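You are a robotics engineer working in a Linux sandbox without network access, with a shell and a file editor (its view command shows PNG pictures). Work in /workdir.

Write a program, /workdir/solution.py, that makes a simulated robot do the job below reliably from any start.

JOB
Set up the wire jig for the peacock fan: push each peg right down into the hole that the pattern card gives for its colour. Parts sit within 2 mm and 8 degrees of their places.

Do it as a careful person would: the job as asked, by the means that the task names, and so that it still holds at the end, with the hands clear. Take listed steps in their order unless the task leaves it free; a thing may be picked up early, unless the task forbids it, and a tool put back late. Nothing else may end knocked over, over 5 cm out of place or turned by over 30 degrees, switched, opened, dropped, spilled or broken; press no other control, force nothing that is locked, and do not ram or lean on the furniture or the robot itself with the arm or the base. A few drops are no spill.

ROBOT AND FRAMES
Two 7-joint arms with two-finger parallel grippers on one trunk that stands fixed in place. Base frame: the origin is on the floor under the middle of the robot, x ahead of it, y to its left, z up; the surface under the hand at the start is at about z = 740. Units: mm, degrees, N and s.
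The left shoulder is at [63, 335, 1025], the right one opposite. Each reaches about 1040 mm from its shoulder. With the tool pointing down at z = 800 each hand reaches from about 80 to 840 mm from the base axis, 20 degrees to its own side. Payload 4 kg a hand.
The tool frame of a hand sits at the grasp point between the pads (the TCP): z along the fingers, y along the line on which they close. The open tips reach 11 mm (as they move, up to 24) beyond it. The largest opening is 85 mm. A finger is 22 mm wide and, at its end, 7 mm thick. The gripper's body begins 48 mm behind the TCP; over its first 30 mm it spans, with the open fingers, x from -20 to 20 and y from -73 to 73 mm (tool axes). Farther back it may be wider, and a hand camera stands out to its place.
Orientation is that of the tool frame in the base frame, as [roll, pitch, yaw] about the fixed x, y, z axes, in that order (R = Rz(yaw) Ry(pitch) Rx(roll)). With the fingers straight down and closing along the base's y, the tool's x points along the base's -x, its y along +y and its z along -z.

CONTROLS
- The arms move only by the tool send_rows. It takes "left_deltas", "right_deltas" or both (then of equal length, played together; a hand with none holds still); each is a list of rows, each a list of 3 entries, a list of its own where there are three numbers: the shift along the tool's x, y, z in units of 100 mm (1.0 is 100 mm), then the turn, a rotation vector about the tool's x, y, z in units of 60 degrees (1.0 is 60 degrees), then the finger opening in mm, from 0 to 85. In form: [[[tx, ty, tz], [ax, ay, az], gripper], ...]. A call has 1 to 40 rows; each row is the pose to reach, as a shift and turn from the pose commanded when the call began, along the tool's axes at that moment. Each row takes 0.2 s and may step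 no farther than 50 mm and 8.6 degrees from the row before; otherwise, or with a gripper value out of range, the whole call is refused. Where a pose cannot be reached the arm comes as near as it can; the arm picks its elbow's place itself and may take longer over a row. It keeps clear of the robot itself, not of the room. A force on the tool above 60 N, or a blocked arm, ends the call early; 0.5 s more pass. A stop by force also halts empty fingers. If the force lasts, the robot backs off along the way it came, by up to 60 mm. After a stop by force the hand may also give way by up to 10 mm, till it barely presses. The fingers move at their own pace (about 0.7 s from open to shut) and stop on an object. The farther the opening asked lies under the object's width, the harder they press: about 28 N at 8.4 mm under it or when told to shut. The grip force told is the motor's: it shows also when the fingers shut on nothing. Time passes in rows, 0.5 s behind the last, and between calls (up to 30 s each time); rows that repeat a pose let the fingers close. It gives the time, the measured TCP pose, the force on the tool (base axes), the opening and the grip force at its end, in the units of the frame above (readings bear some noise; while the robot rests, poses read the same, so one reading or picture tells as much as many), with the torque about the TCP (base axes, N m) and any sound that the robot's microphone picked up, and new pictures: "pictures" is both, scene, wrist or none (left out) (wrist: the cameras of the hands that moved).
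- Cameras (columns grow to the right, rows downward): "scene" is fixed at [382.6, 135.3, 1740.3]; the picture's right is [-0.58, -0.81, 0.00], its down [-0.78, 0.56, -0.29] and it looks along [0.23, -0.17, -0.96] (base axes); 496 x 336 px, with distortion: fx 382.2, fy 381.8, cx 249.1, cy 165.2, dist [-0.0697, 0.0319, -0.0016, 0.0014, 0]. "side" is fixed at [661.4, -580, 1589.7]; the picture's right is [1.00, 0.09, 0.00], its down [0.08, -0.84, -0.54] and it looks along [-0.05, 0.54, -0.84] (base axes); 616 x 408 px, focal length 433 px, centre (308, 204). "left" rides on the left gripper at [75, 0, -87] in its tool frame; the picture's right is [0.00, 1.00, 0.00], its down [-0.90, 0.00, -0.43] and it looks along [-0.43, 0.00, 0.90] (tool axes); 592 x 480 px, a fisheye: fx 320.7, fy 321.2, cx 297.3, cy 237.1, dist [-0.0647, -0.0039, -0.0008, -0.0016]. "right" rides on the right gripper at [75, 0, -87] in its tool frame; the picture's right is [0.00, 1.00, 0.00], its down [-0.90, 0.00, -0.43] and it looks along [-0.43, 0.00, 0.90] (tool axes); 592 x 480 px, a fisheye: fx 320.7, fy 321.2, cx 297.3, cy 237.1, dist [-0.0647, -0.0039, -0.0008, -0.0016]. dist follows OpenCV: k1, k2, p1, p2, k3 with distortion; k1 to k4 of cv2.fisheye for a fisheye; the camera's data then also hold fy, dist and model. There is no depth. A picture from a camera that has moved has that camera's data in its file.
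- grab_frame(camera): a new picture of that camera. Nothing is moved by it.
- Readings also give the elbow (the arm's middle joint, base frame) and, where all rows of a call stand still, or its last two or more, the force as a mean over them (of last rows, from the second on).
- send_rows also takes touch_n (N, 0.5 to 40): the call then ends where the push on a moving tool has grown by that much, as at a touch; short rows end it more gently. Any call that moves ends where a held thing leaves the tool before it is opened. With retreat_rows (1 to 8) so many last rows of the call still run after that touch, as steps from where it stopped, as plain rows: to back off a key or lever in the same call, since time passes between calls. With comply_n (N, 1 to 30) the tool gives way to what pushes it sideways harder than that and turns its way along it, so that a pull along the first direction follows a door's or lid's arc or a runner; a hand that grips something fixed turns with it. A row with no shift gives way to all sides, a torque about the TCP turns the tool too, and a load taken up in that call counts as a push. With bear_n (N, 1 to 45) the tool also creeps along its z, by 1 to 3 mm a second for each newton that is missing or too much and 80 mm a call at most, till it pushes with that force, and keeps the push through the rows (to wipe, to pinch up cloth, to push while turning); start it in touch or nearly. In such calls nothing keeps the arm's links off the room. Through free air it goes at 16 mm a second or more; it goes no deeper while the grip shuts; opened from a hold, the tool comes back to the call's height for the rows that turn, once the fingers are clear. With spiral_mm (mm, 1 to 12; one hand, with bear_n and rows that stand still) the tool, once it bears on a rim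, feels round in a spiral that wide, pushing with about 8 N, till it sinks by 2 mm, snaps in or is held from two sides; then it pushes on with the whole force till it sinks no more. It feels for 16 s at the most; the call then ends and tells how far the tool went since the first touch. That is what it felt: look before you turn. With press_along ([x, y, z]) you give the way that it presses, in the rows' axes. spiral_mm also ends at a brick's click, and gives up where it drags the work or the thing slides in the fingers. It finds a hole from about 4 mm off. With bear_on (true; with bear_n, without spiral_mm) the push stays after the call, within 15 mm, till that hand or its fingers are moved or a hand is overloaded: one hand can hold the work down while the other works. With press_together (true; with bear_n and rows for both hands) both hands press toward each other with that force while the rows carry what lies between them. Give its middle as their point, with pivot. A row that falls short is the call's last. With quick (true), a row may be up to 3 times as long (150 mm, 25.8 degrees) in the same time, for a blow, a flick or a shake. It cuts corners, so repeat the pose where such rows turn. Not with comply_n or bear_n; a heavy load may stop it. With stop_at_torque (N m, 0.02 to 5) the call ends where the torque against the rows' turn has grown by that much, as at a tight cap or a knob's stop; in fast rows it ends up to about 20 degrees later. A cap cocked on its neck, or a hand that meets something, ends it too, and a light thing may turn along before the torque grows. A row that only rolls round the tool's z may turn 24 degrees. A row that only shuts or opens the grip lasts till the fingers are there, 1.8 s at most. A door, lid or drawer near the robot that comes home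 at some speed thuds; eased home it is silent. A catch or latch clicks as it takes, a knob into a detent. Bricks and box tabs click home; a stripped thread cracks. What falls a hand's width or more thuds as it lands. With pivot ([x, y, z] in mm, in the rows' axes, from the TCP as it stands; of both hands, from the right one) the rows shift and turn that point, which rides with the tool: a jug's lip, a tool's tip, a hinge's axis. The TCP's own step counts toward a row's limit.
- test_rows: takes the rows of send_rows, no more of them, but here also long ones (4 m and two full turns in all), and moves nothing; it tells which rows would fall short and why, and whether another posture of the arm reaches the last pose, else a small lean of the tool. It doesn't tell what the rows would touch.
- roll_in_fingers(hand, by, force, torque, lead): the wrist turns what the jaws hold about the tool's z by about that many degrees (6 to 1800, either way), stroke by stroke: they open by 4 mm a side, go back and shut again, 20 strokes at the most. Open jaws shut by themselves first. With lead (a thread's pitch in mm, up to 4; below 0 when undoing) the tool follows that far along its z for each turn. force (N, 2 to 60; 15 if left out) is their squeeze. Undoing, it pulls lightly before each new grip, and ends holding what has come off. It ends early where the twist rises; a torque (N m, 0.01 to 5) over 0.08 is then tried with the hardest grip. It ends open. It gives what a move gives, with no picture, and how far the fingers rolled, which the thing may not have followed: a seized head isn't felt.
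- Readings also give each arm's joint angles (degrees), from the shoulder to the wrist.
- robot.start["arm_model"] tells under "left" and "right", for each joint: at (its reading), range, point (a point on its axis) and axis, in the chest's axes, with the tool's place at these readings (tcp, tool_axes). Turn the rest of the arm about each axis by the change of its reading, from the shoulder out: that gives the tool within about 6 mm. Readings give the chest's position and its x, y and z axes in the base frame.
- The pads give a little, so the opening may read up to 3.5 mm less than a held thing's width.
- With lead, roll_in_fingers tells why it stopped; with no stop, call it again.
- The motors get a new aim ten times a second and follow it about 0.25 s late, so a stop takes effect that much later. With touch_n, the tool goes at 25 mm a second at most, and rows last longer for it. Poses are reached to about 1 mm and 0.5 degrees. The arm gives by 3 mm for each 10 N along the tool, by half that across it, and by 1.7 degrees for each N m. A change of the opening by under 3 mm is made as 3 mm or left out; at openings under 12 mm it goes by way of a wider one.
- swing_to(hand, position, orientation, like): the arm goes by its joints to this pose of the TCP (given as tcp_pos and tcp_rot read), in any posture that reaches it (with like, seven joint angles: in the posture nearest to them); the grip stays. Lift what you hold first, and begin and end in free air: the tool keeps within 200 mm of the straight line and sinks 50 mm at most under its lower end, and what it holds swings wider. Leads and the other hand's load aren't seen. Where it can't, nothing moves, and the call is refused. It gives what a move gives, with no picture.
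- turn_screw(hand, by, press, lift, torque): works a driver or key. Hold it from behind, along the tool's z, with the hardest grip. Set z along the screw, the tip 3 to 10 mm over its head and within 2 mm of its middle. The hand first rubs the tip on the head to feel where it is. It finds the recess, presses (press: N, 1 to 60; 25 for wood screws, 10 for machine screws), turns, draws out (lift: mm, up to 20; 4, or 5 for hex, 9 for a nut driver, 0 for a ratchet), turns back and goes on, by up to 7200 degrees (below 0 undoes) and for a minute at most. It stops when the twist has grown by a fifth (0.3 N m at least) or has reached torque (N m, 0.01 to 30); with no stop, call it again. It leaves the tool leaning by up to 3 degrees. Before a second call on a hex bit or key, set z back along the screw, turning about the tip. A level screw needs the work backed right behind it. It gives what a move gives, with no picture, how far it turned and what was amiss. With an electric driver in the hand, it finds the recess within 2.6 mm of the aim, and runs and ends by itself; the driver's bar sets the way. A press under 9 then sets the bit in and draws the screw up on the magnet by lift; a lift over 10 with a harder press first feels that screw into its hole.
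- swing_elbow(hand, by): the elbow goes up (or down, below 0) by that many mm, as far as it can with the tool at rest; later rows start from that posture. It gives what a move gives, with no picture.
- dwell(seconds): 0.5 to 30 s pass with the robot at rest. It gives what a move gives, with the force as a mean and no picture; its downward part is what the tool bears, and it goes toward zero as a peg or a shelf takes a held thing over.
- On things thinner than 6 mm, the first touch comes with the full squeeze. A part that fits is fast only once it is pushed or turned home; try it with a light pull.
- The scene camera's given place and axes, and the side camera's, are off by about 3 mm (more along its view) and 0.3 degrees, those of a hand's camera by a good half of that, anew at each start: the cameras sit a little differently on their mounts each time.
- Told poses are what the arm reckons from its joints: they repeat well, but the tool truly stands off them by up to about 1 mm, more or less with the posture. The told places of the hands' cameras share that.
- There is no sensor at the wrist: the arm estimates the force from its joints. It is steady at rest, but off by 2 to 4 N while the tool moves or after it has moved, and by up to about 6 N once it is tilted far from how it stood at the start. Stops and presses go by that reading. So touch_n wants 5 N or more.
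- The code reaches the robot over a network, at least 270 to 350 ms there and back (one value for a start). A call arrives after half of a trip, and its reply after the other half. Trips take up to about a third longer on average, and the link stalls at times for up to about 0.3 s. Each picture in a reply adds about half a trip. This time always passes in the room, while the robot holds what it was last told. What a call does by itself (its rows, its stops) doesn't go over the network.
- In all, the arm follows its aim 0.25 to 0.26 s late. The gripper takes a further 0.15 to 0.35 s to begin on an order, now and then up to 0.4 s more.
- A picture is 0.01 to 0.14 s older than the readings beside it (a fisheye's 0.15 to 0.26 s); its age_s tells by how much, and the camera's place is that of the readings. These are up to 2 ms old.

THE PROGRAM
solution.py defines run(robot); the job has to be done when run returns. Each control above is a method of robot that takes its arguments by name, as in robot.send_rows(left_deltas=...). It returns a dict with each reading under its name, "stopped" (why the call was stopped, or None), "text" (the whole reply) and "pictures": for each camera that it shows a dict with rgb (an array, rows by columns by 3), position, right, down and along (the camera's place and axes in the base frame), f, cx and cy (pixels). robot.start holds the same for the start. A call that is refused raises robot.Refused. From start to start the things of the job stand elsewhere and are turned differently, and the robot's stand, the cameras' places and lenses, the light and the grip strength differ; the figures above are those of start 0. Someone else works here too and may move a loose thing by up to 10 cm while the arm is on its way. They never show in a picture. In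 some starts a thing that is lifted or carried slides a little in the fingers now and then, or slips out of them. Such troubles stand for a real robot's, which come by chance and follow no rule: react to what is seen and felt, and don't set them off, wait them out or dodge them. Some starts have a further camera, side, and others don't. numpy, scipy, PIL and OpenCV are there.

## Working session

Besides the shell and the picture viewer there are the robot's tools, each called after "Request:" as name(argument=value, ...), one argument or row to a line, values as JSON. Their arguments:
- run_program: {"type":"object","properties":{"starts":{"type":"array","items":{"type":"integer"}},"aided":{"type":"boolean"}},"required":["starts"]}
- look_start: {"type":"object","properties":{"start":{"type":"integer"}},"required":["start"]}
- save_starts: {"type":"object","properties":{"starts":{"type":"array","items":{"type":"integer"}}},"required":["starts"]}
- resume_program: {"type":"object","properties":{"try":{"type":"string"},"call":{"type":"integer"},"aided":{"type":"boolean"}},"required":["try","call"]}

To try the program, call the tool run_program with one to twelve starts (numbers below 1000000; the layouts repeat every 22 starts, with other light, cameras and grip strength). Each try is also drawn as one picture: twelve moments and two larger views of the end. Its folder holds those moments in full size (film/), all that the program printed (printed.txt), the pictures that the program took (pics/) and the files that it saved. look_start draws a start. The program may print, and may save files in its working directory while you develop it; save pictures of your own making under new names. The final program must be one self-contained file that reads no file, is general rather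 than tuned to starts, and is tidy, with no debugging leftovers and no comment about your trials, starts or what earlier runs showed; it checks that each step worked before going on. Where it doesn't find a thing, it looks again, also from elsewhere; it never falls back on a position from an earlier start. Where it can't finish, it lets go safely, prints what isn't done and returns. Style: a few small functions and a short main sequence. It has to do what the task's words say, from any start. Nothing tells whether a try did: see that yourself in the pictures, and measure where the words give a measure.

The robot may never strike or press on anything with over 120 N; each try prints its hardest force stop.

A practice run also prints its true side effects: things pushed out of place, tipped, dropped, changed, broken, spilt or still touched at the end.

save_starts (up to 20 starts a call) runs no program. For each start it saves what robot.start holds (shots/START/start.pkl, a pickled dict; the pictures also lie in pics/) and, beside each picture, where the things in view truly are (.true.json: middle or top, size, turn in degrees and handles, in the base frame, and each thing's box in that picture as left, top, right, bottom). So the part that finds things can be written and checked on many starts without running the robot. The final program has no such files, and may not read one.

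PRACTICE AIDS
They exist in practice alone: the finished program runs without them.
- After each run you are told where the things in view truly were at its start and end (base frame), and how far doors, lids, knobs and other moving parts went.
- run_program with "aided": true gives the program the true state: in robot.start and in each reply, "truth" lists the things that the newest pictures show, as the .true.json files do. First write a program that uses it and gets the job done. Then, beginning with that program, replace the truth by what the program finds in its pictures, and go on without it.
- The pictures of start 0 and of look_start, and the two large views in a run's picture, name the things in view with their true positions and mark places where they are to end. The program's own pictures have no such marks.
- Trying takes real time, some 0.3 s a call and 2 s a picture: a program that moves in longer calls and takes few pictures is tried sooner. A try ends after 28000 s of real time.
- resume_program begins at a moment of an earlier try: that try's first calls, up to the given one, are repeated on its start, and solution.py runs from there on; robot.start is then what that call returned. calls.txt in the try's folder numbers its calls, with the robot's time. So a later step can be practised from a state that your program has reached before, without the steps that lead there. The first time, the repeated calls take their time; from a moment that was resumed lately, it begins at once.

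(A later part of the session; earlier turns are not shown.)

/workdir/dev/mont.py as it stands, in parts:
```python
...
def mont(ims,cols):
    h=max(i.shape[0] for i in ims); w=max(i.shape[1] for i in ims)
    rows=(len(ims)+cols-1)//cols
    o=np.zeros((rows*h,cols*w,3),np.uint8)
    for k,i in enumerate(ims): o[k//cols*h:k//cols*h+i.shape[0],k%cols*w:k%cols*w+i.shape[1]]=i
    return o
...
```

```bash
cd /workdir && ls -la . dev runs | head -80 && cat dev/x0.py dev/geo.py dev/kin.py dev/truth.py
```

```text
.:
total 36
drwxr-xr-x  8 agent agent 4096 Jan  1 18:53 .
drwxr-xr-x 22 root  root  4096 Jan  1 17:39 ..
drwxr-xr-x  2 agent agent 4096 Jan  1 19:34 dev
drwxr-xr-x  2 agent agent 4096 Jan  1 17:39 pics
drwxr-xr-x 18 agent agent 4096 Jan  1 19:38 runs
drwxr-xr-x 42 agent agent 4096 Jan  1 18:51 shots
-rw-r--r--  1 agent agent 4016 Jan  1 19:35 solution.py
drwxr-xr-x  3 agent agent 4096 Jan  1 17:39 start0
drwxr-xr-x  2 agent agent 4096 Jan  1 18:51 tmp

dev:
total 48
drwxr-xr-x 2 agent agent 4096 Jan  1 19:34 .
drwxr-xr-x 8 agent agent 4096 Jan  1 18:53 ..
-rw-r--r-- 1 agent agent 1535 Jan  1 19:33 card.py
-rw-r--r-- 1 agent agent 2069 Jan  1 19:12 geo.py
-rw-r--r-- 1 agent agent 1210 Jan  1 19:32 handgeo.py
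-rw-r--r-- 1 agent agent 2198 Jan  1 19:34 kin.py
-rw-r--r-- 1 agent agent  341 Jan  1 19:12 logm.py
-rw-r--r-- 1 agent agent  570 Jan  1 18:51 mont.py
-rw-r--r-- 1 agent agent  840 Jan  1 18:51 survey.py
-rw-r--r-- 1 agent agent 2075 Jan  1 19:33 truth.py
-rw-r--r-- 1 agent agent 2512 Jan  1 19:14 x0.py
-rw-r--r-- 1 agent agent  188 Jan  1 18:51 zoom.py

runs:
total 72
drwxr-xr-x 18 agent agent 4096 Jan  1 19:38 .
drwxr-xr-x  8 agent agent 4096 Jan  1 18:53 ..
drwxr-xr-x  3 agent agent 4096 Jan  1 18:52 003_start2
drwxr-xr-x  4 agent agent 4096 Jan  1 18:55 004_start0
drwxr-xr-x  4 agent agent 4096 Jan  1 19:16 005_start0
drwxr-xr-x  4 agent agent 4096 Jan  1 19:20 006_start0
drwxr-xr-x  4 agent agent 4096 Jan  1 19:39 007_start1
drwxr-xr-x  4 agent agent 4096 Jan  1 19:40 007_start10
drwxr-xr-x  4 agent agent 4096 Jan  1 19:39 007_start11
drwxr-xr-x  4 agent agent 4096 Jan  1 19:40 007_start12
drwxr-xr-x  4 agent agent 4096 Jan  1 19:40 007_start2
drwxr-xr-x  4 agent agent 4096 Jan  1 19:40 007_start3
drwxr-xr-x  4 agent agent 4096 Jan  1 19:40 007_start4
drwxr-xr-x  4 agent agent 4096 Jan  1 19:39 007_start5
drwxr-xr-x  4 agent agent 4096 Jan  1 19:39 007_start6
drwxr-xr-x  4 agent agent 4096 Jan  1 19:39 007_start7
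drwxr-xr-x  4 agent agent 4096 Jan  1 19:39 007_start8
drwxr-xr-x  4 agent agent 4096 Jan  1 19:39 007_start9
import numpy as np, cv2, pickle, time
from scipy.spatial.transform import Rotation as Rot
def tool(a):
    return Rot.from_euler('xyz',[180+(a[2] if len(a)>2 else 0),-a[1],a[0]],degrees=True).as_matrix()
class Rob:
    def __init__(s,robot):
        s.r=robot; s.last=robot.start; s.grip={h:min(85,robot.start[h+'_grip_width']) for h in('left','right')}; s.log=[]
    def pose(s,h):
        r=s.last[h+'_tcp_rot']
        return np.array(s.last[h+'_tcp_pos'],float),np.array([r[2],-r[1],r[0]%360-180])
    def say(s,h,tag,t,p=None,a=None):
        q,b=s.pose(h); L=s.last
        e='' if p is None else f"err={np.round(q-p,1)} {np.round(b-a,1)}"
        x=[l for l in L['text'].split('\n') if ':' not in l or not l.split(':')[0].startswith(('left_','right_','chest','time','left joints','right joints'))]
        print(f"{tag} {h} t={L['time']} real={time.time()-t:.1f} at={q} {e} F={L[h+'_ft_force']} mF={L.get(h+'_mean force')} w={L[h+'_grip_width']} gf={L[h+'_gripper_force']} j={np.round(L[h+'_joint angles']).astype(int).tolist()} stop={L['stopped']} {x}")
    def move(s,h,p=None,a=None,grip=None,step=40,hold=0,tag='',**kw):
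        p0,a0=s.pose(h); R0=tool(a0)
        p=p0 if p is None else np.array(p,float); a=a0 if a is None else np.array(list(a)+[0]*(3-len(a)),float)
        if grip is not None: s.grip[h]=grip
        n=max(1,int(np.ceil(max(np.linalg.norm(p-p0)/step,np.linalg.norm(a-a0)/7.5))))
        n=min(n,40-hold)
        rows=[[list(R0.T@(p-p0)*k/n/100),list(Rot.from_matrix(R0.T@tool(a0+(a-a0)*k/n)).as_rotvec(degrees=True)/60),s.grip[h]] for k in range(1,n+1)]
        rows+=[rows[-1]]*hold
        t=time.time()
        s.last=s.r.send_rows(**{h+'_deltas':rows},**kw)
        s.say(h,tag,t,p,a)
        return s.last
    def rel(s,h,d,n=1,hold=0,tag='',**kw):
        R0=tool(s.pose(h)[1]); t=time.time()
        rows=[[list(R0.T@np.array(d,float)*k/n/100),[0,0,0],s.grip[h]] for k in range(1,n+1)]
        rows+=[rows[-1]]*hold
        s.last=s.r.send_rows(**{h+'_deltas':rows},**kw); s.say(h,tag,t); return s.last
    def swing(s,h,p,a,like):
        t=time.time()
        s.last=s.r.swing_to(hand=h,position=list(map(float,p)),orientation=[180,-a[1],a[0]],like=like); s.say(h,'swing',t)
    def shot(s,c,tag=''):
        o=s.r.grab_frame(camera=c)
        s.log.append((tag,c,o['pictures'][c],{k:v for k,v in s.last.items() if k!='pictures'},o.get('truth')))
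        print('shot',len(s.log)-1,c,tag)
        return o
    def save(s):
        pickle.dump(s.log,open('log.pkl','wb'))
import numpy as np, cv2, pickle
from scipy.spatial.transform import Rotation as Rot
class Cam:
    def __init__(s,p):
        s.rgb=p['rgb']; s.c=np.array(p['position'],float); R=np.array([p['right'],p['down'],p['along']],float).T
        u,_,v=np.linalg.svd(R); s.R=u@v
        s.f=np.array([p['f'],p.get('fy',p['f'])]); s.o=np.array([p['cx'],p['cy']]); s.k=np.array(p.get('dist',[0]*5),float); s.model=p.get('model','')
    def px(s,P):
        q=(np.asarray(P,float)-s.c)@s.R
        if s.model=='fisheye':
            r=np.hypot(q[...,0],q[...,1])+1e-12; t=np.arctan2(r,q[...,2]); t2=t*t; k=s.k
            d=t*(1+t2*(k[0]+t2*(k[1]+t2*(k[2]+t2*k[3]))))
            return q[...,:2]*(d/r)[...,None]*s.f+s.o
        x=q[...,0]/q[...,2]; y=q[...,1]/q[...,2]; r2=x*x+y*y; k=s.k
        g=1+k[0]*r2+k[1]*r2*r2
        return np.stack([x*g+2*k[2]*x*y+k[3]*(r2+2*x*x),y*g+k[2]*(r2+2*y*y)+2*k[3]*x*y],-1)*s.f+s.o
    def ray(s,uv):
        m=(np.asarray(uv,float)-s.o)/s.f; k=s.k
        if s.model=='fisheye':
            d=np.linalg.norm(m,axis=-1)+1e-12; t=d.copy()
            for _ in range(12):
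                t2=t*t; t=d/(1+t2*(k[0]+t2*(k[1]+t2*(k[2]+t2*k[3]))))
            q=np.concatenate([m*(np.sin(t)/d)[...,None],np.cos(t)[...,None]],-1)
        else:
            n=m.copy()
            for _ in range(10):
                r2=(n*n).sum(-1,keepdims=True); n=m/(1+k[0]*r2+k[1]*r2*r2)
            q=np.concatenate([n,np.ones_like(n[...,:1])],-1); q/=np.linalg.norm(q,axis=-1,keepdims=True)
        return q@s.R.T
    def on(s,uv,z):
        r=s.ray(uv); return s.c+r*((z-s.c[2])/r[...,2])[...,None]
    def plan(s,x0,x1,y0,y1,z,res):
        X,Y=np.meshgrid(np.arange(x1,x0,-res),np.arange(y1,y0,-res),indexing='ij')
        uv=s.px(np.stack([X,Y,np.full_like(X,z)],-1)).astype(np.float32)
        return cv2.remap(s.rgb,uv[...,0],uv[...,1],cv2.INTER_CUBIC)
def tri(rays):
    A=0;b=0
    for c,d in rays:
        M=np.eye(3)-np.outer(d,d); A=A+M; b=b+M@c
    P=np.linalg.solve(A,b)
    return P,[round(float(np.linalg.norm(np.cross(P-c,d))),1) for c,d in rays]
import sys; sys.path.insert(0,'dev')
from geo import *
import re
from x0 import tool
st=pickle.load(open('shots/0/start.pkl','rb'))
class Chain:
    def __init__(s,st,h):
        m=st['arm_model'][h]; A=np.array(st['chest axes']).T; o=np.array(st['chest position'])
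        s.at=np.array(m['at']); s.pt=np.array(m['point'])@A.T+o; s.ax=np.array(m['axis'])@A.T; s.tcp=A@m['tcp']+o; s.R=A@np.array(m['tool_axes']).T
    def fk(s,q):
        R=np.eye(3); t=np.zeros(3); P=[];X=[]
        Q=Rot.from_rotvec(s.ax*(q-s.at)[:,None],degrees=True).as_matrix()
        for i in range(7):
            P.append(R@s.pt[i]+t); X.append(R@s.ax[i])
            t=t+R@(s.pt[i]-Q[i]@s.pt[i]); R=R@Q[i]
        return R@s.tcp+t,R@s.R,np.array(P),np.array(X)
    def follow(s,q,path,W=np.ones(7),lam=1.):
        for p,R in path:
            for _ in range(2):
                p0,R0,P,X=s.fk(q)
                J=np.vstack([np.cross(X,p0-P).T,300*X.T])*W
                e=np.r_[p-p0,300*Rot.from_matrix(R@R0.T).as_rotvec()]
                q=q+W*np.degrees(J.T@np.linalg.solve(J@J.T+lam**2*np.eye(6),e))
        return q
if __name__=='__main__':
  for run in ('005','006'):
    rows={'left':[],'right':[]}
    log=pickle.load(open(f'runs/{run}_start0/log.pkl','rb'))
    for l in log[:12]:
        h=l[1]; c=Chain(st,h); p,R,P,X=c.fk(np.array(l[3][h+'_joint angles']))
        print(h,np.round(p-l[3][h+'_tcp_pos'],1),np.round(P[3]-l[3][h+'_elbow']),end=' | ')
    print()
    for line in open(f'runs/{run}_start0/printed.txt'):
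        m=re.search(r'(left|right) t=.* j=(\[[^]]*\])',line)
        if m: rows[m[1]].append(np.array(eval(m[2]),float))
    for h in rows:
        c=Chain(st,h)
        for q0,q1 in zip(rows[h],rows[h][1:]):
            if np.abs(q1-q0).max()<15: continue
            def eul(q):
                p,R,_,_=c.fk(q); e=Rot.from_matrix(R).as_euler('xyz',degrees=True); return p,np.array([e[2],-e[1],e[0]%360-180])
            (p0,a0),(p1,a1)=eul(q0),eul(q1)
            path=[(p0+(p1-p0)*k,tool(a0+(a1-a0)*k)) for k in np.linspace(0,1,30)]
            q=c.follow(q0,path)
            print(h,p1.round(),a1.round(),'true',q1,'sim',q.round(),'elbow err',(c.fk(q)[2][3]-c.fk(q1)[2][3]).round())
import json,glob,numpy as np,itertools
from scipy.optimize import least_squares
def things(s):
    th={}
    for f in glob.glob(f'/workdir/shots/{s}/pics/*.true.json'):
        for t in json.load(open(f))['things']: th[(t['name'],tuple(t['centre']))]=t
    return list(th.values())
def layout(s):
    th=things(s%22)
    pegs=[t for t in th if t['name']=='jig peg']; jig=[t for t in th if t['name']=='wire jig'][0]
    blocks=[]
    for side in (1,-1):
        P=[t for t in pegs if t['centre'][2]==762 and (t['centre'][1]-jig['centre'][1])*side>0]
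        yaw=np.radians(P[0]['yaw']); R=np.array([[np.cos(yaw),-np.sin(yaw)],[np.sin(yaw),np.cos(yaw)]])
        mid=[t for t in P if t['size'][0]==30] if side>0 else None
        Q=np.array([t['centre'][:2] for t in P])
        if mid: c=np.array(mid[0]['centre'][:2])
        else:
            best=None
            for t in P:
                if t['size'][0]!=22: continue
                L=(Q-t['centre'][:2])@R/[52,55]
                if np.abs(L).max()<1.2: 
                    d=np.linalg.norm(np.array(t['centre'][:2])-[670,-265])
                    if best is None or d<best[0]: best=(d,t)
            c=np.array(best[1]['centre'][:2])
        blocks.append((c,yaw))
    return jig,blocks,pegs
if __name__=='__main__':
  def sd(P,c,yaw,h):
    R=np.array([[np.cos(yaw),-np.sin(yaw)],[np.sin(yaw),np.cos(yaw)]]); q=np.abs((P-c)@R)-h
    return np.linalg.norm(np.maximum(q,0),axis=-1)+np.minimum(q.max(-1),0)
  for s in range(22):
    jig,blocks,pegs=layout(s)
    B=[(np.array(jig['centre'][:2]),np.radians(jig['yaw']),[116,94])]+[(c,y,[80,82]) for c,y in blocks]
    o=[]
    for t in pegs:
        c=np.array(t['centre'][:2]); r=t['size'][0]/2
        sh=np.hypot(c[0]-63,abs(c[1])-335)
        if t['tilt'] in(90,91):
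            o.append(f"L{int(2*r)} y{t['yaw']:.0f} d{min(sd(c,*b) for b in B)-r:.0f} R{sh:.0f}")
        elif t['centre'][2]<760: o.append(f"{'I' if t['tilt'] else 'U'}{int(2*r)} d{min(sd(c,*b) for b in B)-r:.0f}")
    print(s,[(c.tolist(),round(np.degrees(y))) for c,y in blocks],' | '.join(o))
```

```bash
cd /workdir && cat solution.py | sed -n '60,200p'; cat dev/logm.py dev/mont.py dev/zoom.py; ls shots/0 shots/0/pics
```

```text
        J=[t for t in T.values() if t['name']=='wire jig'][0]['centre']
        az=np.degrees(np.arctan2(J[1]-s*335,J[0]-63))
        for d,dist,lean in ((0,260,5),(-40,220,25),(0,200,45),(40,220,25)):
            a=(az+d,lean); back=-25*np.array([np.cos(np.radians(a[0])),np.sin(np.radians(a[0])),0])
            aim(r,h,np.array([J[0],J[1],754])+back,dist,a,'jig')
        for t in T.values():
            c=t['centre']
            if t['name']=='jig peg' and c[2]<760 and (c[1]-J[1])*s>0:
                az=np.degrees(np.arctan2(c[1]-s*335,c[0]-63))
                aim(r,h,c,230,(az,50),'far',grip=44)
                aim(r,h,np.array(c)-[20,0,0],190,(az,25),'near',grip=44)
        r.move(h,[430,s*335,950],(0,0))
import pickle,sys,cv2,numpy as np
sys.path.insert(0,'dev')
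from mont import mont
log=pickle.load(open(sys.argv[1]+'/log.pkl','rb'))
ims=[]
for k in sys.argv[4:]:
    i=log[int(k)][2]['rgb'][...,::-1].copy(); cv2.putText(i,k+' '+str(log[int(k)][0]),(5,20),0,0.6,(0,0,255),2); ims.append(i)
cv2.imwrite(sys.argv[2],mont(ims,int(sys.argv[3])))
import cv2,numpy as np,sys
def mont(ims,cols):
    h=max(i.shape[0] for i in ims); w=max(i.shape[1] for i in ims)
    rows=(len(ims)+cols-1)//cols
    o=np.zeros((rows*h,cols*w,3),np.uint8)
    for k,i in enumerate(ims): o[k//cols*h:k//cols*h+i.shape[0],k%cols*w:k%cols*w+i.shape[1]]=i
    return o
if __name__=='__main__':
    cam=sys.argv[1]; out=sys.argv[2]; cols=int(sys.argv[3])
    ims=[]
    for s in sys.argv[4:]:
        i=cv2.imread(f'shots/{s}/pics/000_{cam}.png'); cv2.putText(i,s,(5,20),0,0.7,(0,0,255),2); ims.append(i)
    cv2.imwrite(out,mont(ims,cols))
import cv2,sys
f,x0,y0,x1,y1,k,out=sys.argv[1],*map(int,sys.argv[2:7]),sys.argv[7]
i=cv2.imread(f)[y0:y1,x0:x1]
cv2.imwrite(out,cv2.resize(i,None,fx=k,fy=k,interpolation=cv2.INTER_CUBIC))
shots/0:
pics
start.pkl

shots/0/pics:
000_left.json
000_left.png
000_left.true.json
000_right.json
000_right.png
000_right.true.json
000_scene.json
000_scene.png
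000_scene.true.json
000_side.json
000_side.png
000_side.true.json
```

```bash
cd /workdir && cat solution.py | sed -n '40,62p'; python3 - <<'E'
import pickle
for s in (1,2,5):
    log=pickle.load(open(f'runs/007_start{s}/log.pkl','rb'))
    print(s,[(i,l[0],l[1]) for i,l in enumerate(log)])
print(log[0][2].keys(), log[0][4][:2])
E
python3 dev/logm.py runs/007_start2 tmp/a.png 3 0 1 2 3 4 5 6 7 8
```

```text
        return o
    def save(s):
        pickle.dump(s.log,open('log.pkl','wb'))
def run(robot):
    r=Rob(robot)
    try: go(r)
    finally: r.save()
def aim(r,h,spot,dist,a,tag,grip=85):
    R=tool(a); p=np.array(spot,float)-R@(np.array([75,0,-87])+dist*np.array([-.43,0,.903]))
    r.move(h,p,a,grip=grip); return r.shot(h,tag)
def go(r):
    like=[0,20,0,100,0,60,0]
    for h,s in (('left',1),('right',-1)):
        p,a=r.pose(h)
        if abs(p[1])>400: r.move(h,[p[0],s*330,p[2]])
    for h,s in (('left',1),('right',-1)): r.swing(h,[430,s*335,950],(0,0),like)
    for h,s in (('left',1),('right',-1)):
        T={}
        for spot,dist,a in (([580,s*330,740],320,(0,30)),([700,s*300,740],320,(0,30)),([640,s*130,740],320,(-s*15,30))):
            for t in aim(r,h,spot,dist,a,'over')['truth']: T[(t['name'],round(t['centre'][0]),round(t['centre'][1]))]=t
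        J=[t for t in T.values() if t['name']=='wire jig'][0]['centre']
        az=np.degrees(np.arctan2(J[1]-s*335,J[0]-63))
        for d,dist,lean in ((0,260,5),(-40,220,25),(0,200,45),(40,220,25)):
1 [(0, 'over', 'left'), (1, 'over', 'left'), (2, 'over', 'left'), (3, 'jig', 'left'), (4, 'jig', 'left'), (5, 'jig', 'left'), (6, 'jig', 'left'), (7, 'far', 'left'), (8, 'near', 'left'), (9, 'far', 'left'), (10, 'near', 'left'), (11, 'far', 'left'), (12, 'near', 'left'), (13, 'far', 'left'), (14, 'near', 'left'), (15, 'over', 'right'), (16, 'over', 'right'), (17, 'over', 'right'), (18, 'jig', 'right'), (19, 'jig', 'right'), (20, 'jig', 'right'), (21, 'jig', 'right'), (22, 'far', 'right'), (23, 'near', 'right'), (24, 'far', 'right'), (25, 'near', 'right'), (26, 'far', 'right'), (27, 'near', 'right'), (28, 'far', 'right'), (29, 'near', 'right')]
2 [(0, 'over', 'left'), (1, 'over', 'left'), (2, 'over', 'left'), (3, 'jig', 'left'), (4, 'jig', 'left'), (5, 'jig', 'left'), (6, 'jig', 'left'), (7, 'far', 'left'), (8, 'near', 'left'), (9, 'far', 'left'), (10, 'near', 'left'), (11, 'far', 'left'), (12, 'near', 'left'), (13, 'far', 'left'), (14, 'near', 'left'), (15, 'over', 'right'), (16, 'over', 'right'), (17, 'over', 'right'), (18, 'jig', 'right'), (19, 'jig', 'right'), (20, 'jig', 'right'), (21, 'jig', 'right'), (22, 'far', 'right'), (23, 'near', 'right'), (24, 'far', 'right'), (25, 'near', 'right'), (26, 'far', 'right'), (27, 'near', 'right'), (28, 'far', 'right'), (29, 'near', 'right')]
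5 [(0, 'over', 'left'), (1, 'over', 'left'), (2, 'over', 'left'), (3, 'jig', 'left'), (4, 'jig', 'left'), (5, 'jig', 'left'), (6, 'jig', 'left'), (7, 'far', 'left'), (8, 'near', 'left'), (9, 'far', 'left'), (10, 'near', 'left'), (11, 'far', 'left'), (12, 'near', 'left'), (13, 'over', 'right'), (14, 'over', 'right'), (15, 'over', 'right'), (16, 'jig', 'right'), (17, 'jig', 'right'), (18, 'jig', 'right'), (19, 'jig', 'right'), (20, 'far', 'right'), (21, 'near', 'right')]
dict_keys(['position', 'right', 'down', 'along', 'f', 'cx', 'cy', 'fy', 'dist', 'model', 'age_s', 'rgb']) [{'name': 'wire jig', 'centre': [685.0, -15.0, 747.0], 'size': [232.0, 188.0, 14.0], 'yaw': -90.0, 'tilt': 0, 'foot_top_z': [740.0, 754.0]}, {'name': 'jig peg', 'centre': [685.0, 235.0, 762.0], 'size': [30.0, 30.0, 32.0], 'yaw': 90.0, 'tilt': 0, 'foot_top_z': [746.0, 778.0]}]
```

View /workdir/tmp/a.png

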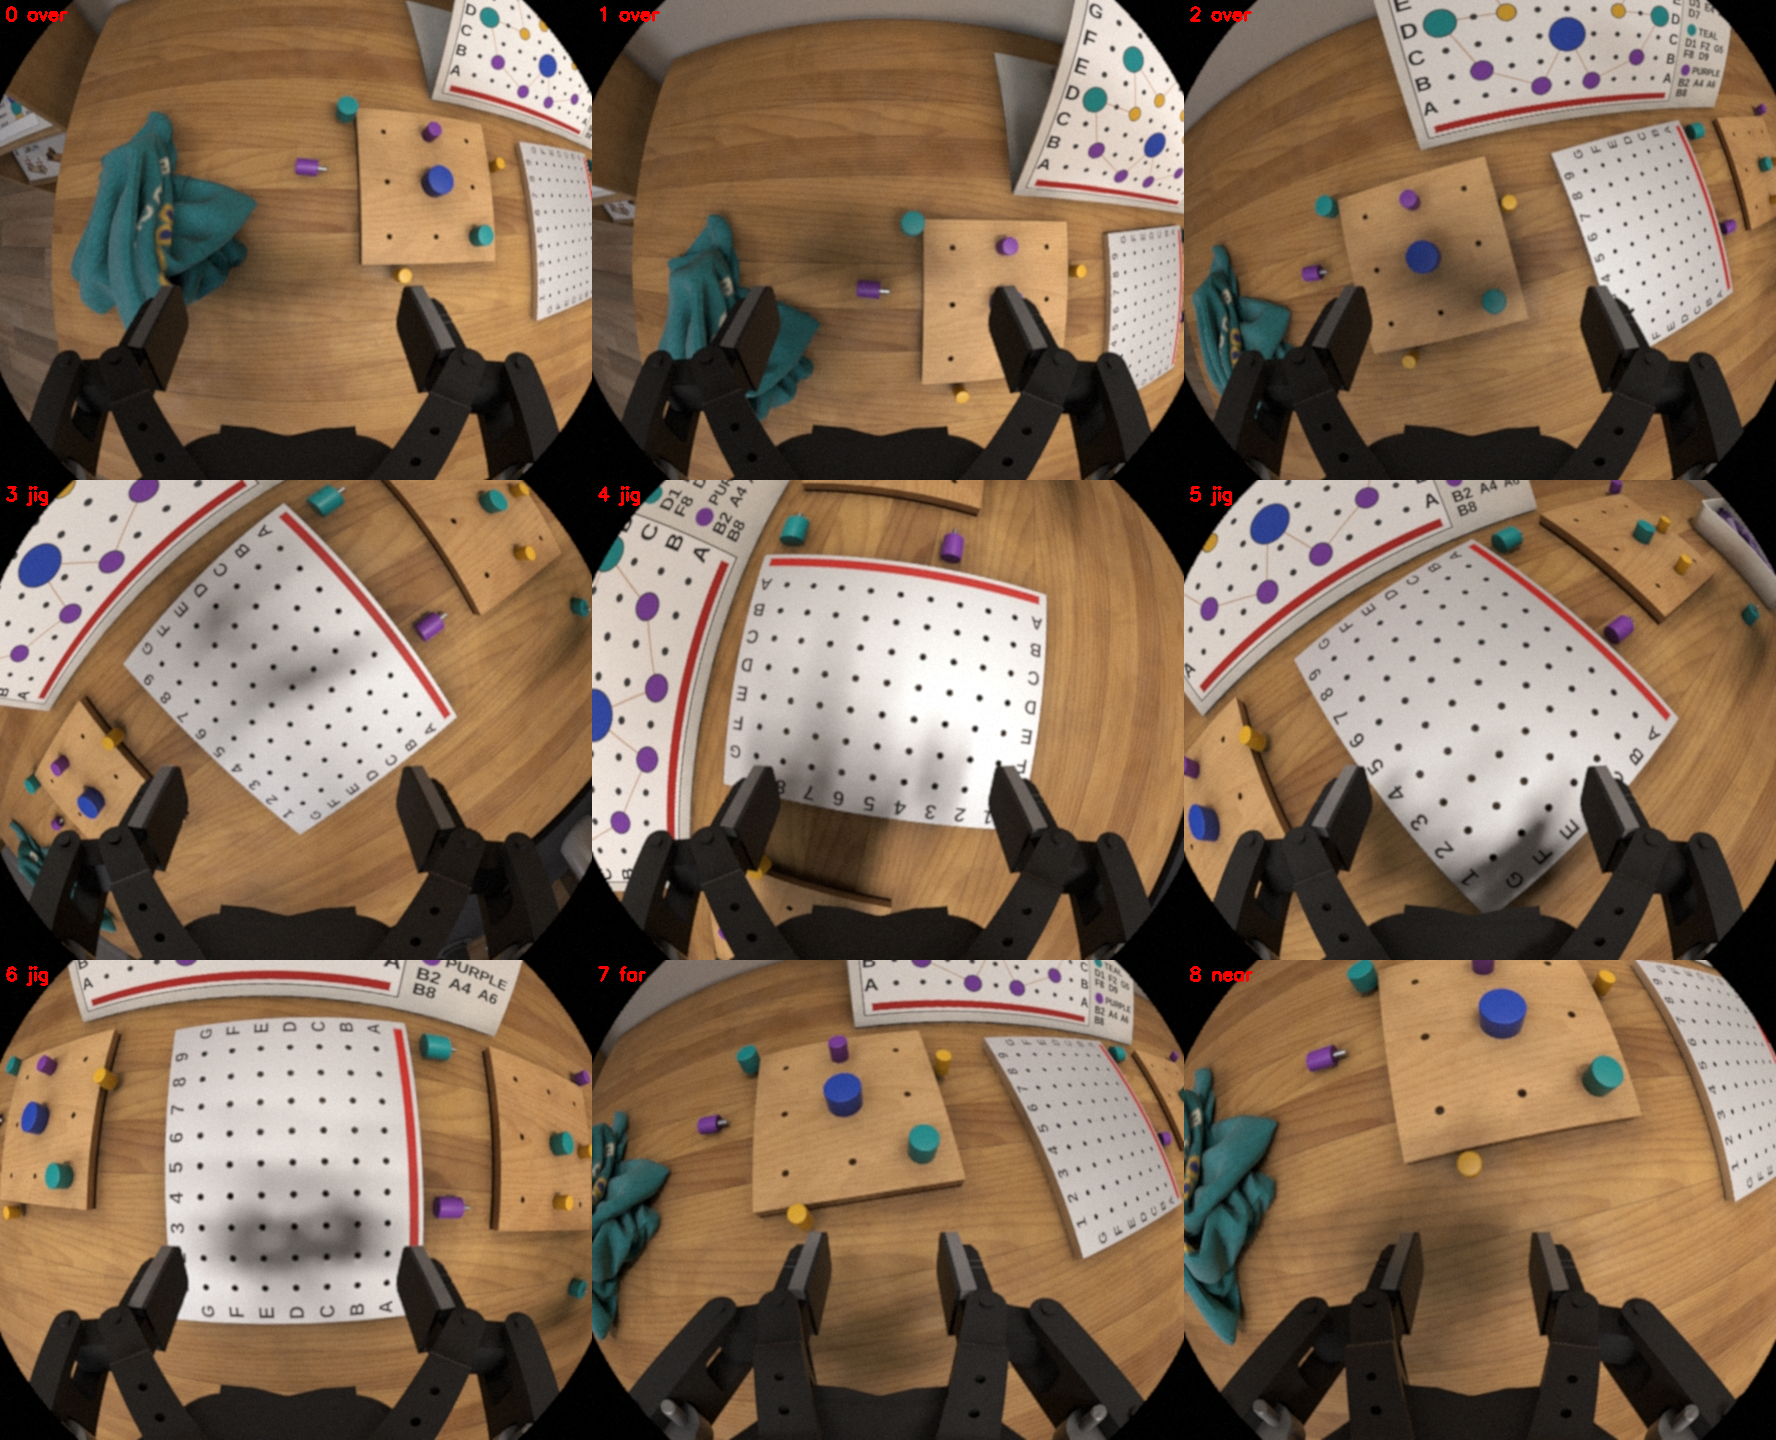

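```bash
cd /workdir && python3 - <<'E'
import pickle,sys,cv2,numpy as np
sys.path.insert(0,'dev')
from mont import mont
ims=[]
for s in range(1,13):
    log=pickle.load(open(f'runs/007_start{s}/log.pkl','rb'))
    l=[l for l in log if l[0]=='over' and l[1]=='right'][0]
    i=l[2]['rgb'][...,::-1].copy(); cv2.putText(i,str(s),(5,20),0,0.6,(0,0,255),2); ims.append(i[:380])
cv2.imwrite('tmp/a.png',mont(ims,3))
E
```

```text
(no output)
```

View /workdir/tmp/a.png

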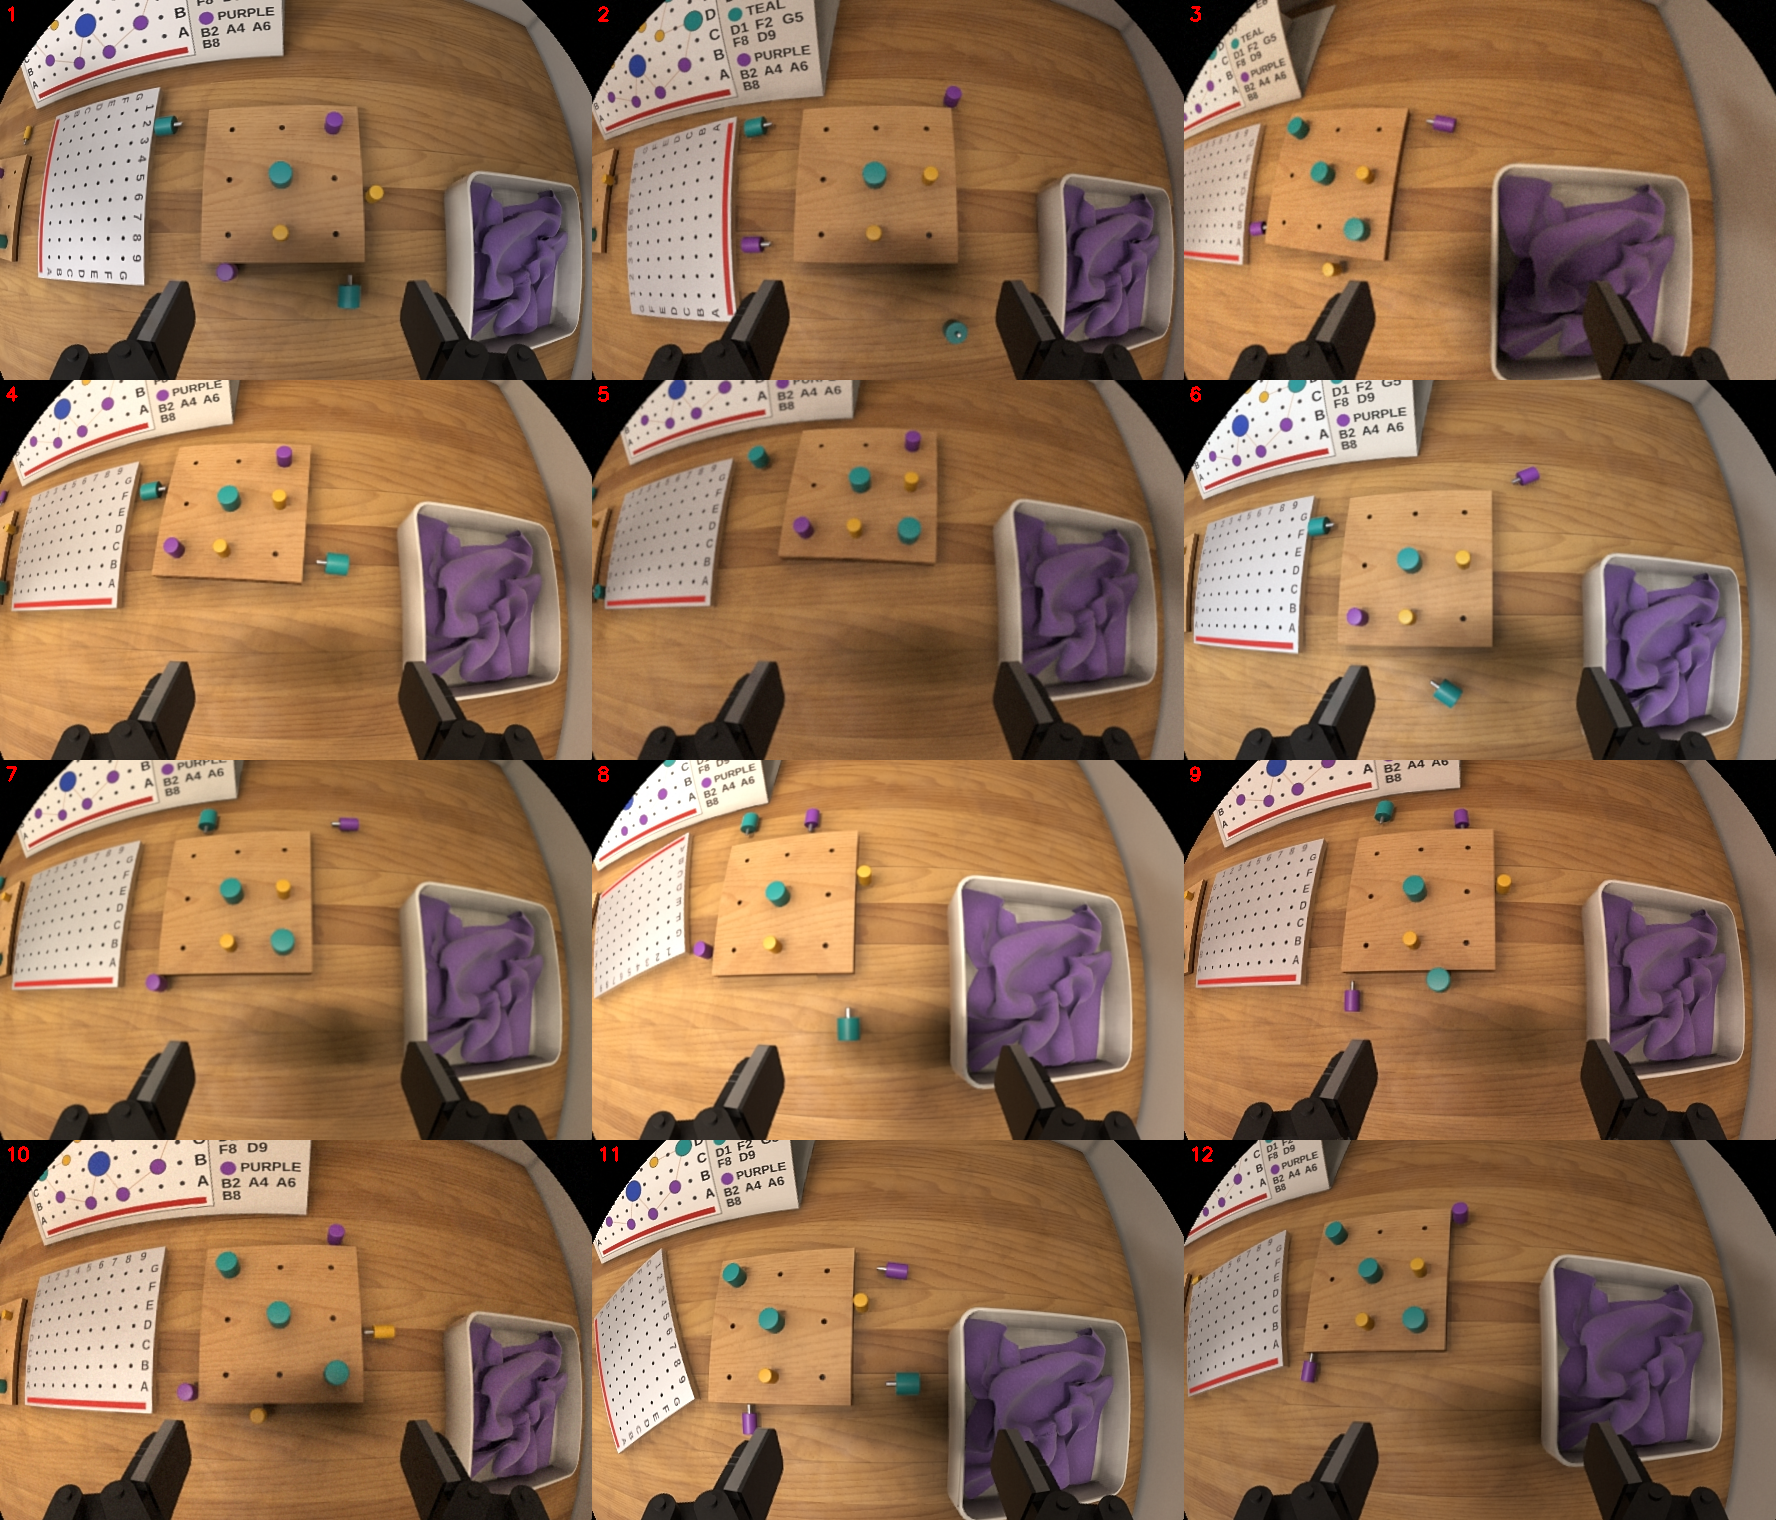

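```bash
cd /workdir && cat > dev/data.py <<'E'
import pickle,numpy as np
def load(s,run='007'):
    return pickle.load(open(f'/workdir/runs/{run}_start{s}/log.pkl','rb'))
def world(log):
    T={}
    for l in log:
        for t in l[4]: T[(t['name'],)+tuple(np.round(t['centre']).astype(int))]=t
    return list(T.values())
COL={30:'blue',22:'teal',17:'purple',14:'gold'}
E
python3 - <<'E'
import sys; sys.path.insert(0,'dev')
from data import *
from collections import Counter
for s in range(1,13):
    log=load(s); W=world(log)
    print(s,Counter(t['name'] for t in W))
    if s in(2,): 
        for t in W: print(t)
E
```

```text
1 Counter({'jig peg': 14, 'peg block': 2, 'wire jig': 1, 'teal t-shirt': 1, 'pattern card': 1})
2 Counter({'jig peg': 14, 'peg block': 2, 'wire jig': 1, 'teal t-shirt': 1, 'pattern card': 1})
{'name': 'wire jig', 'centre': [596.0, -65.0, 747.0], 'size': [232.0, 188.0, 14.0], 'yaw': 4.0, 'tilt': 0, 'foot_top_z': [740.0, 754.0]}
{'name': 'jig peg', 'centre': [635.0, 185.0, 762.0], 'size': [30.0, 30.0, 32.0], 'yaw': 90.0, 'tilt': 0, 'foot_top_z': [746.0, 778.0]}
{'name': 'jig peg', 'centre': [542.0, 226.0, 756.0], 'size': [14.0, 14.0, 32.0], 'yaw': -35.0, 'tilt': 0, 'foot_top_z': [740.0, 772.0]}
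{'name': 'jig peg', 'centre': [663.0, 96.0, 756.0], 'size': [14.0, 14.0, 32.0], 'yaw': 83.0, 'tilt': 0, 'foot_top_z': [740.0, 772.0]}
{'name': 'jig peg', 'centre': [635.0, -367.0, 762.0], 'size': [14.0, 14.0, 32.0], 'yaw': 90.0, 'tilt': 0, 'foot_top_z': [746.0, 778.0]}
{'name': 'jig peg', 'centre': [580.0, -315.0, 762.0], 'size': [14.0, 14.0, 32.0], 'yaw': 90.0, 'tilt': 0, 'foot_top_z': [746.0, 778.0]}
{'name': 'jig peg', 'centre': [580.0, 133.0, 762.0], 'size': [22.0, 22.0, 32.0], 'yaw': 90.0, 'tilt': 0, 'foot_top_z': [746.0, 778.0]}
{'name': 'jig peg', 'centre': [711.0, 276.0, 756.0], 'size': [22.0, 22.0, 32.0], 'yaw': -146.0, 'tilt': 0, 'foot_top_z': [740.0, 772.0]}
{'name': 'jig peg', 'centre': [703.0, -182.0, 751.0], 'size': [22.0, 22.0, 32.0], 'yaw': 6.0, 'tilt': 91, 'foot_top_z': [735.0, 767.0]}
{'name': 'jig peg', 'centre': [635.0, -315.0, 762.0], 'size': [22.0, 22.0, 32.0], 'yaw': 90.0, 'tilt': 0, 'foot_top_z': [746.0, 778.0]}
{'name': 'jig peg', 'centre': [485.0, -394.0, 756.0], 'size': [22.0, 22.0, 32.0], 'yaw': 10.0, 'tilt': 180, 'foot_top_z': [740.0, 772.0]}
{'name': 'jig peg', 'centre': [690.0, 185.0, 762.0], 'size': [17.0, 17.0, 32.0], 'yaw': 90.0, 'tilt': 0, 'foot_top_z': [746.0, 778.0]}
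{'name': 'jig peg', 'centre': [650.0, 313.0, 748.0], 'size': [17.0, 17.0, 32.0], 'yaw': 174.0, 'tilt': 90, 'foot_top_z': [736.0, 760.0]}
{'name': 'jig peg', 'centre': [570.0, -191.0, 748.0], 'size': [17.0, 17.0, 32.0], 'yaw': -179.0, 'tilt': 90, 'foot_top_z': [737.0, 760.0]}
{'name': 'jig peg', 'centre': [729.0, -396.0, 756.0], 'size': [17.0, 17.0, 32.0], 'yaw': 143.0, 'tilt': 0, 'foot_top_z': [740.0, 772.0]}
{'name': 'teal t-shirt', 'centre': [577.0, 481.0, 766.0], 'corners': [[443.0, 474.0, 770.0], [612.0, 366.0, 743.0], [726.0, 494.0, 748.0], [543.0, 605.0, 746.0]], 'top_z': 821.0, 'own_corners': [[554.0, 536.0, 746.0], [601.0, 510.0, 742.0], [543.0, 471.0, 741.0], [723.0, 482.0, 747.0]], 'lies_open': 0.2, 'neck': [615.0, 441.0, 742.0]}
{'name': 'peg block', 'centre': [635.0, 185.0, 748.0], 'size': [160.0, 164.0, 16.0], 'yaw': -90.0, 'tilt': 0, 'foot_top_z': [740.0, 756.0]}
{'name': 'pattern card', 'centre': [839.0, -45.0, 873.0], 'size': [420.0, 193.0, 265.0], 'yaw': -91.0, 'tilt': 0, 'foot_top_z': [740.0, 1005.0]}
{'name': 'peg block', 'centre': [635.0, -315.0, 748.0], 'size': [160.0, 164.0, 16.0], 'yaw': -90.0, 'tilt': 0, 'foot_top_z': [740.0, 756.0]}
3 Counter({'jig peg': 14, 'peg block': 2, 'wire jig': 1, 'small basket': 1, 'pattern card': 1})
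4 Counter({'jig peg': 14, 'peg block': 2, 'wire jig': 1, 'pattern card': 1})
5 Counter({'jig peg': 14, 'peg block': 2, 'wire jig': 1, 'pattern card': 1})
6 Counter({'jig peg': 14, 'peg block': 2, 'wire jig': 1, 'pattern card': 1})
7 Counter({'jig peg': 14, 'peg block': 2, 'wire jig': 1, 'pattern card': 1})
8 Counter({'jig peg': 14, 'peg block': 2, 'wire jig': 1, 'pattern card': 1, 'small basket': 1})
9 Counter({'jig peg': 14, 'peg block': 2, 'wire jig': 1, 'pattern card': 1})
10 Counter({'jig peg': 14, 'peg block': 2, 'wire jig': 1, 'teal t-shirt': 1, 'pattern card': 1})
11 Counter({'jig peg': 14, 'peg block': 2, 'wire jig': 1, 'small basket': 1, 'pattern card': 1})
12 Counter({'jig peg': 14, 'peg block': 2, 'wire jig': 1, 'small basket': 1})
```

```bash
cd /workdir && cat > dev/col.py <<'E'
import sys; sys.path.insert(0,'dev')
from data import *; from geo import *; from mont import mont
def pegpose(t):
    c=np.array(t['centre'],float); r=t['size'][0]/2
    if t['tilt'] in (90,91,89):
        y=np.radians(t['yaw']); a=np.array([-np.sin(y),np.cos(y),0]); c[2]=740+r
    elif t['tilt']>170: a=np.array([0,0,1.])
    else: a=np.array([0,0,-1.])
    return c-5*a,a,r
if __name__=='__main__':
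  crops=[];F=[]
  for s in range(1,13):
    log=load(s); W=world(log)
    n=0
    for l in log[::2]:
        cam=Cam(l[2])
        for t in W:
            if t['name']!='jig peg' or t['size'][0]!=14: continue
            c,a,r=pegpose(t); uv=cam.px(c)
            if 40<uv[0]<550 and 30<uv[1]<260 and np.linalg.norm(c-cam.c)<380 and n<12:
                x,y=uv.round().astype(int); crops.append(cam.rgb[y-24:y+24,x-24:x+24]); n+=1
    while n<12: crops.append(np.zeros((48,48,3),np.uint8)); n+=1
  M=mont(crops,12)
  cv2.imwrite('tmp/gold.png',M[...,::-1])
  cv2.imwrite('tmp/a.png',cv2.resize(M[...,::-1],None,fx=2.5,fy=2.5,interpolation=cv2.INTER_CUBIC))
E
python3 dev/col.py
```

```text
(no output)
```

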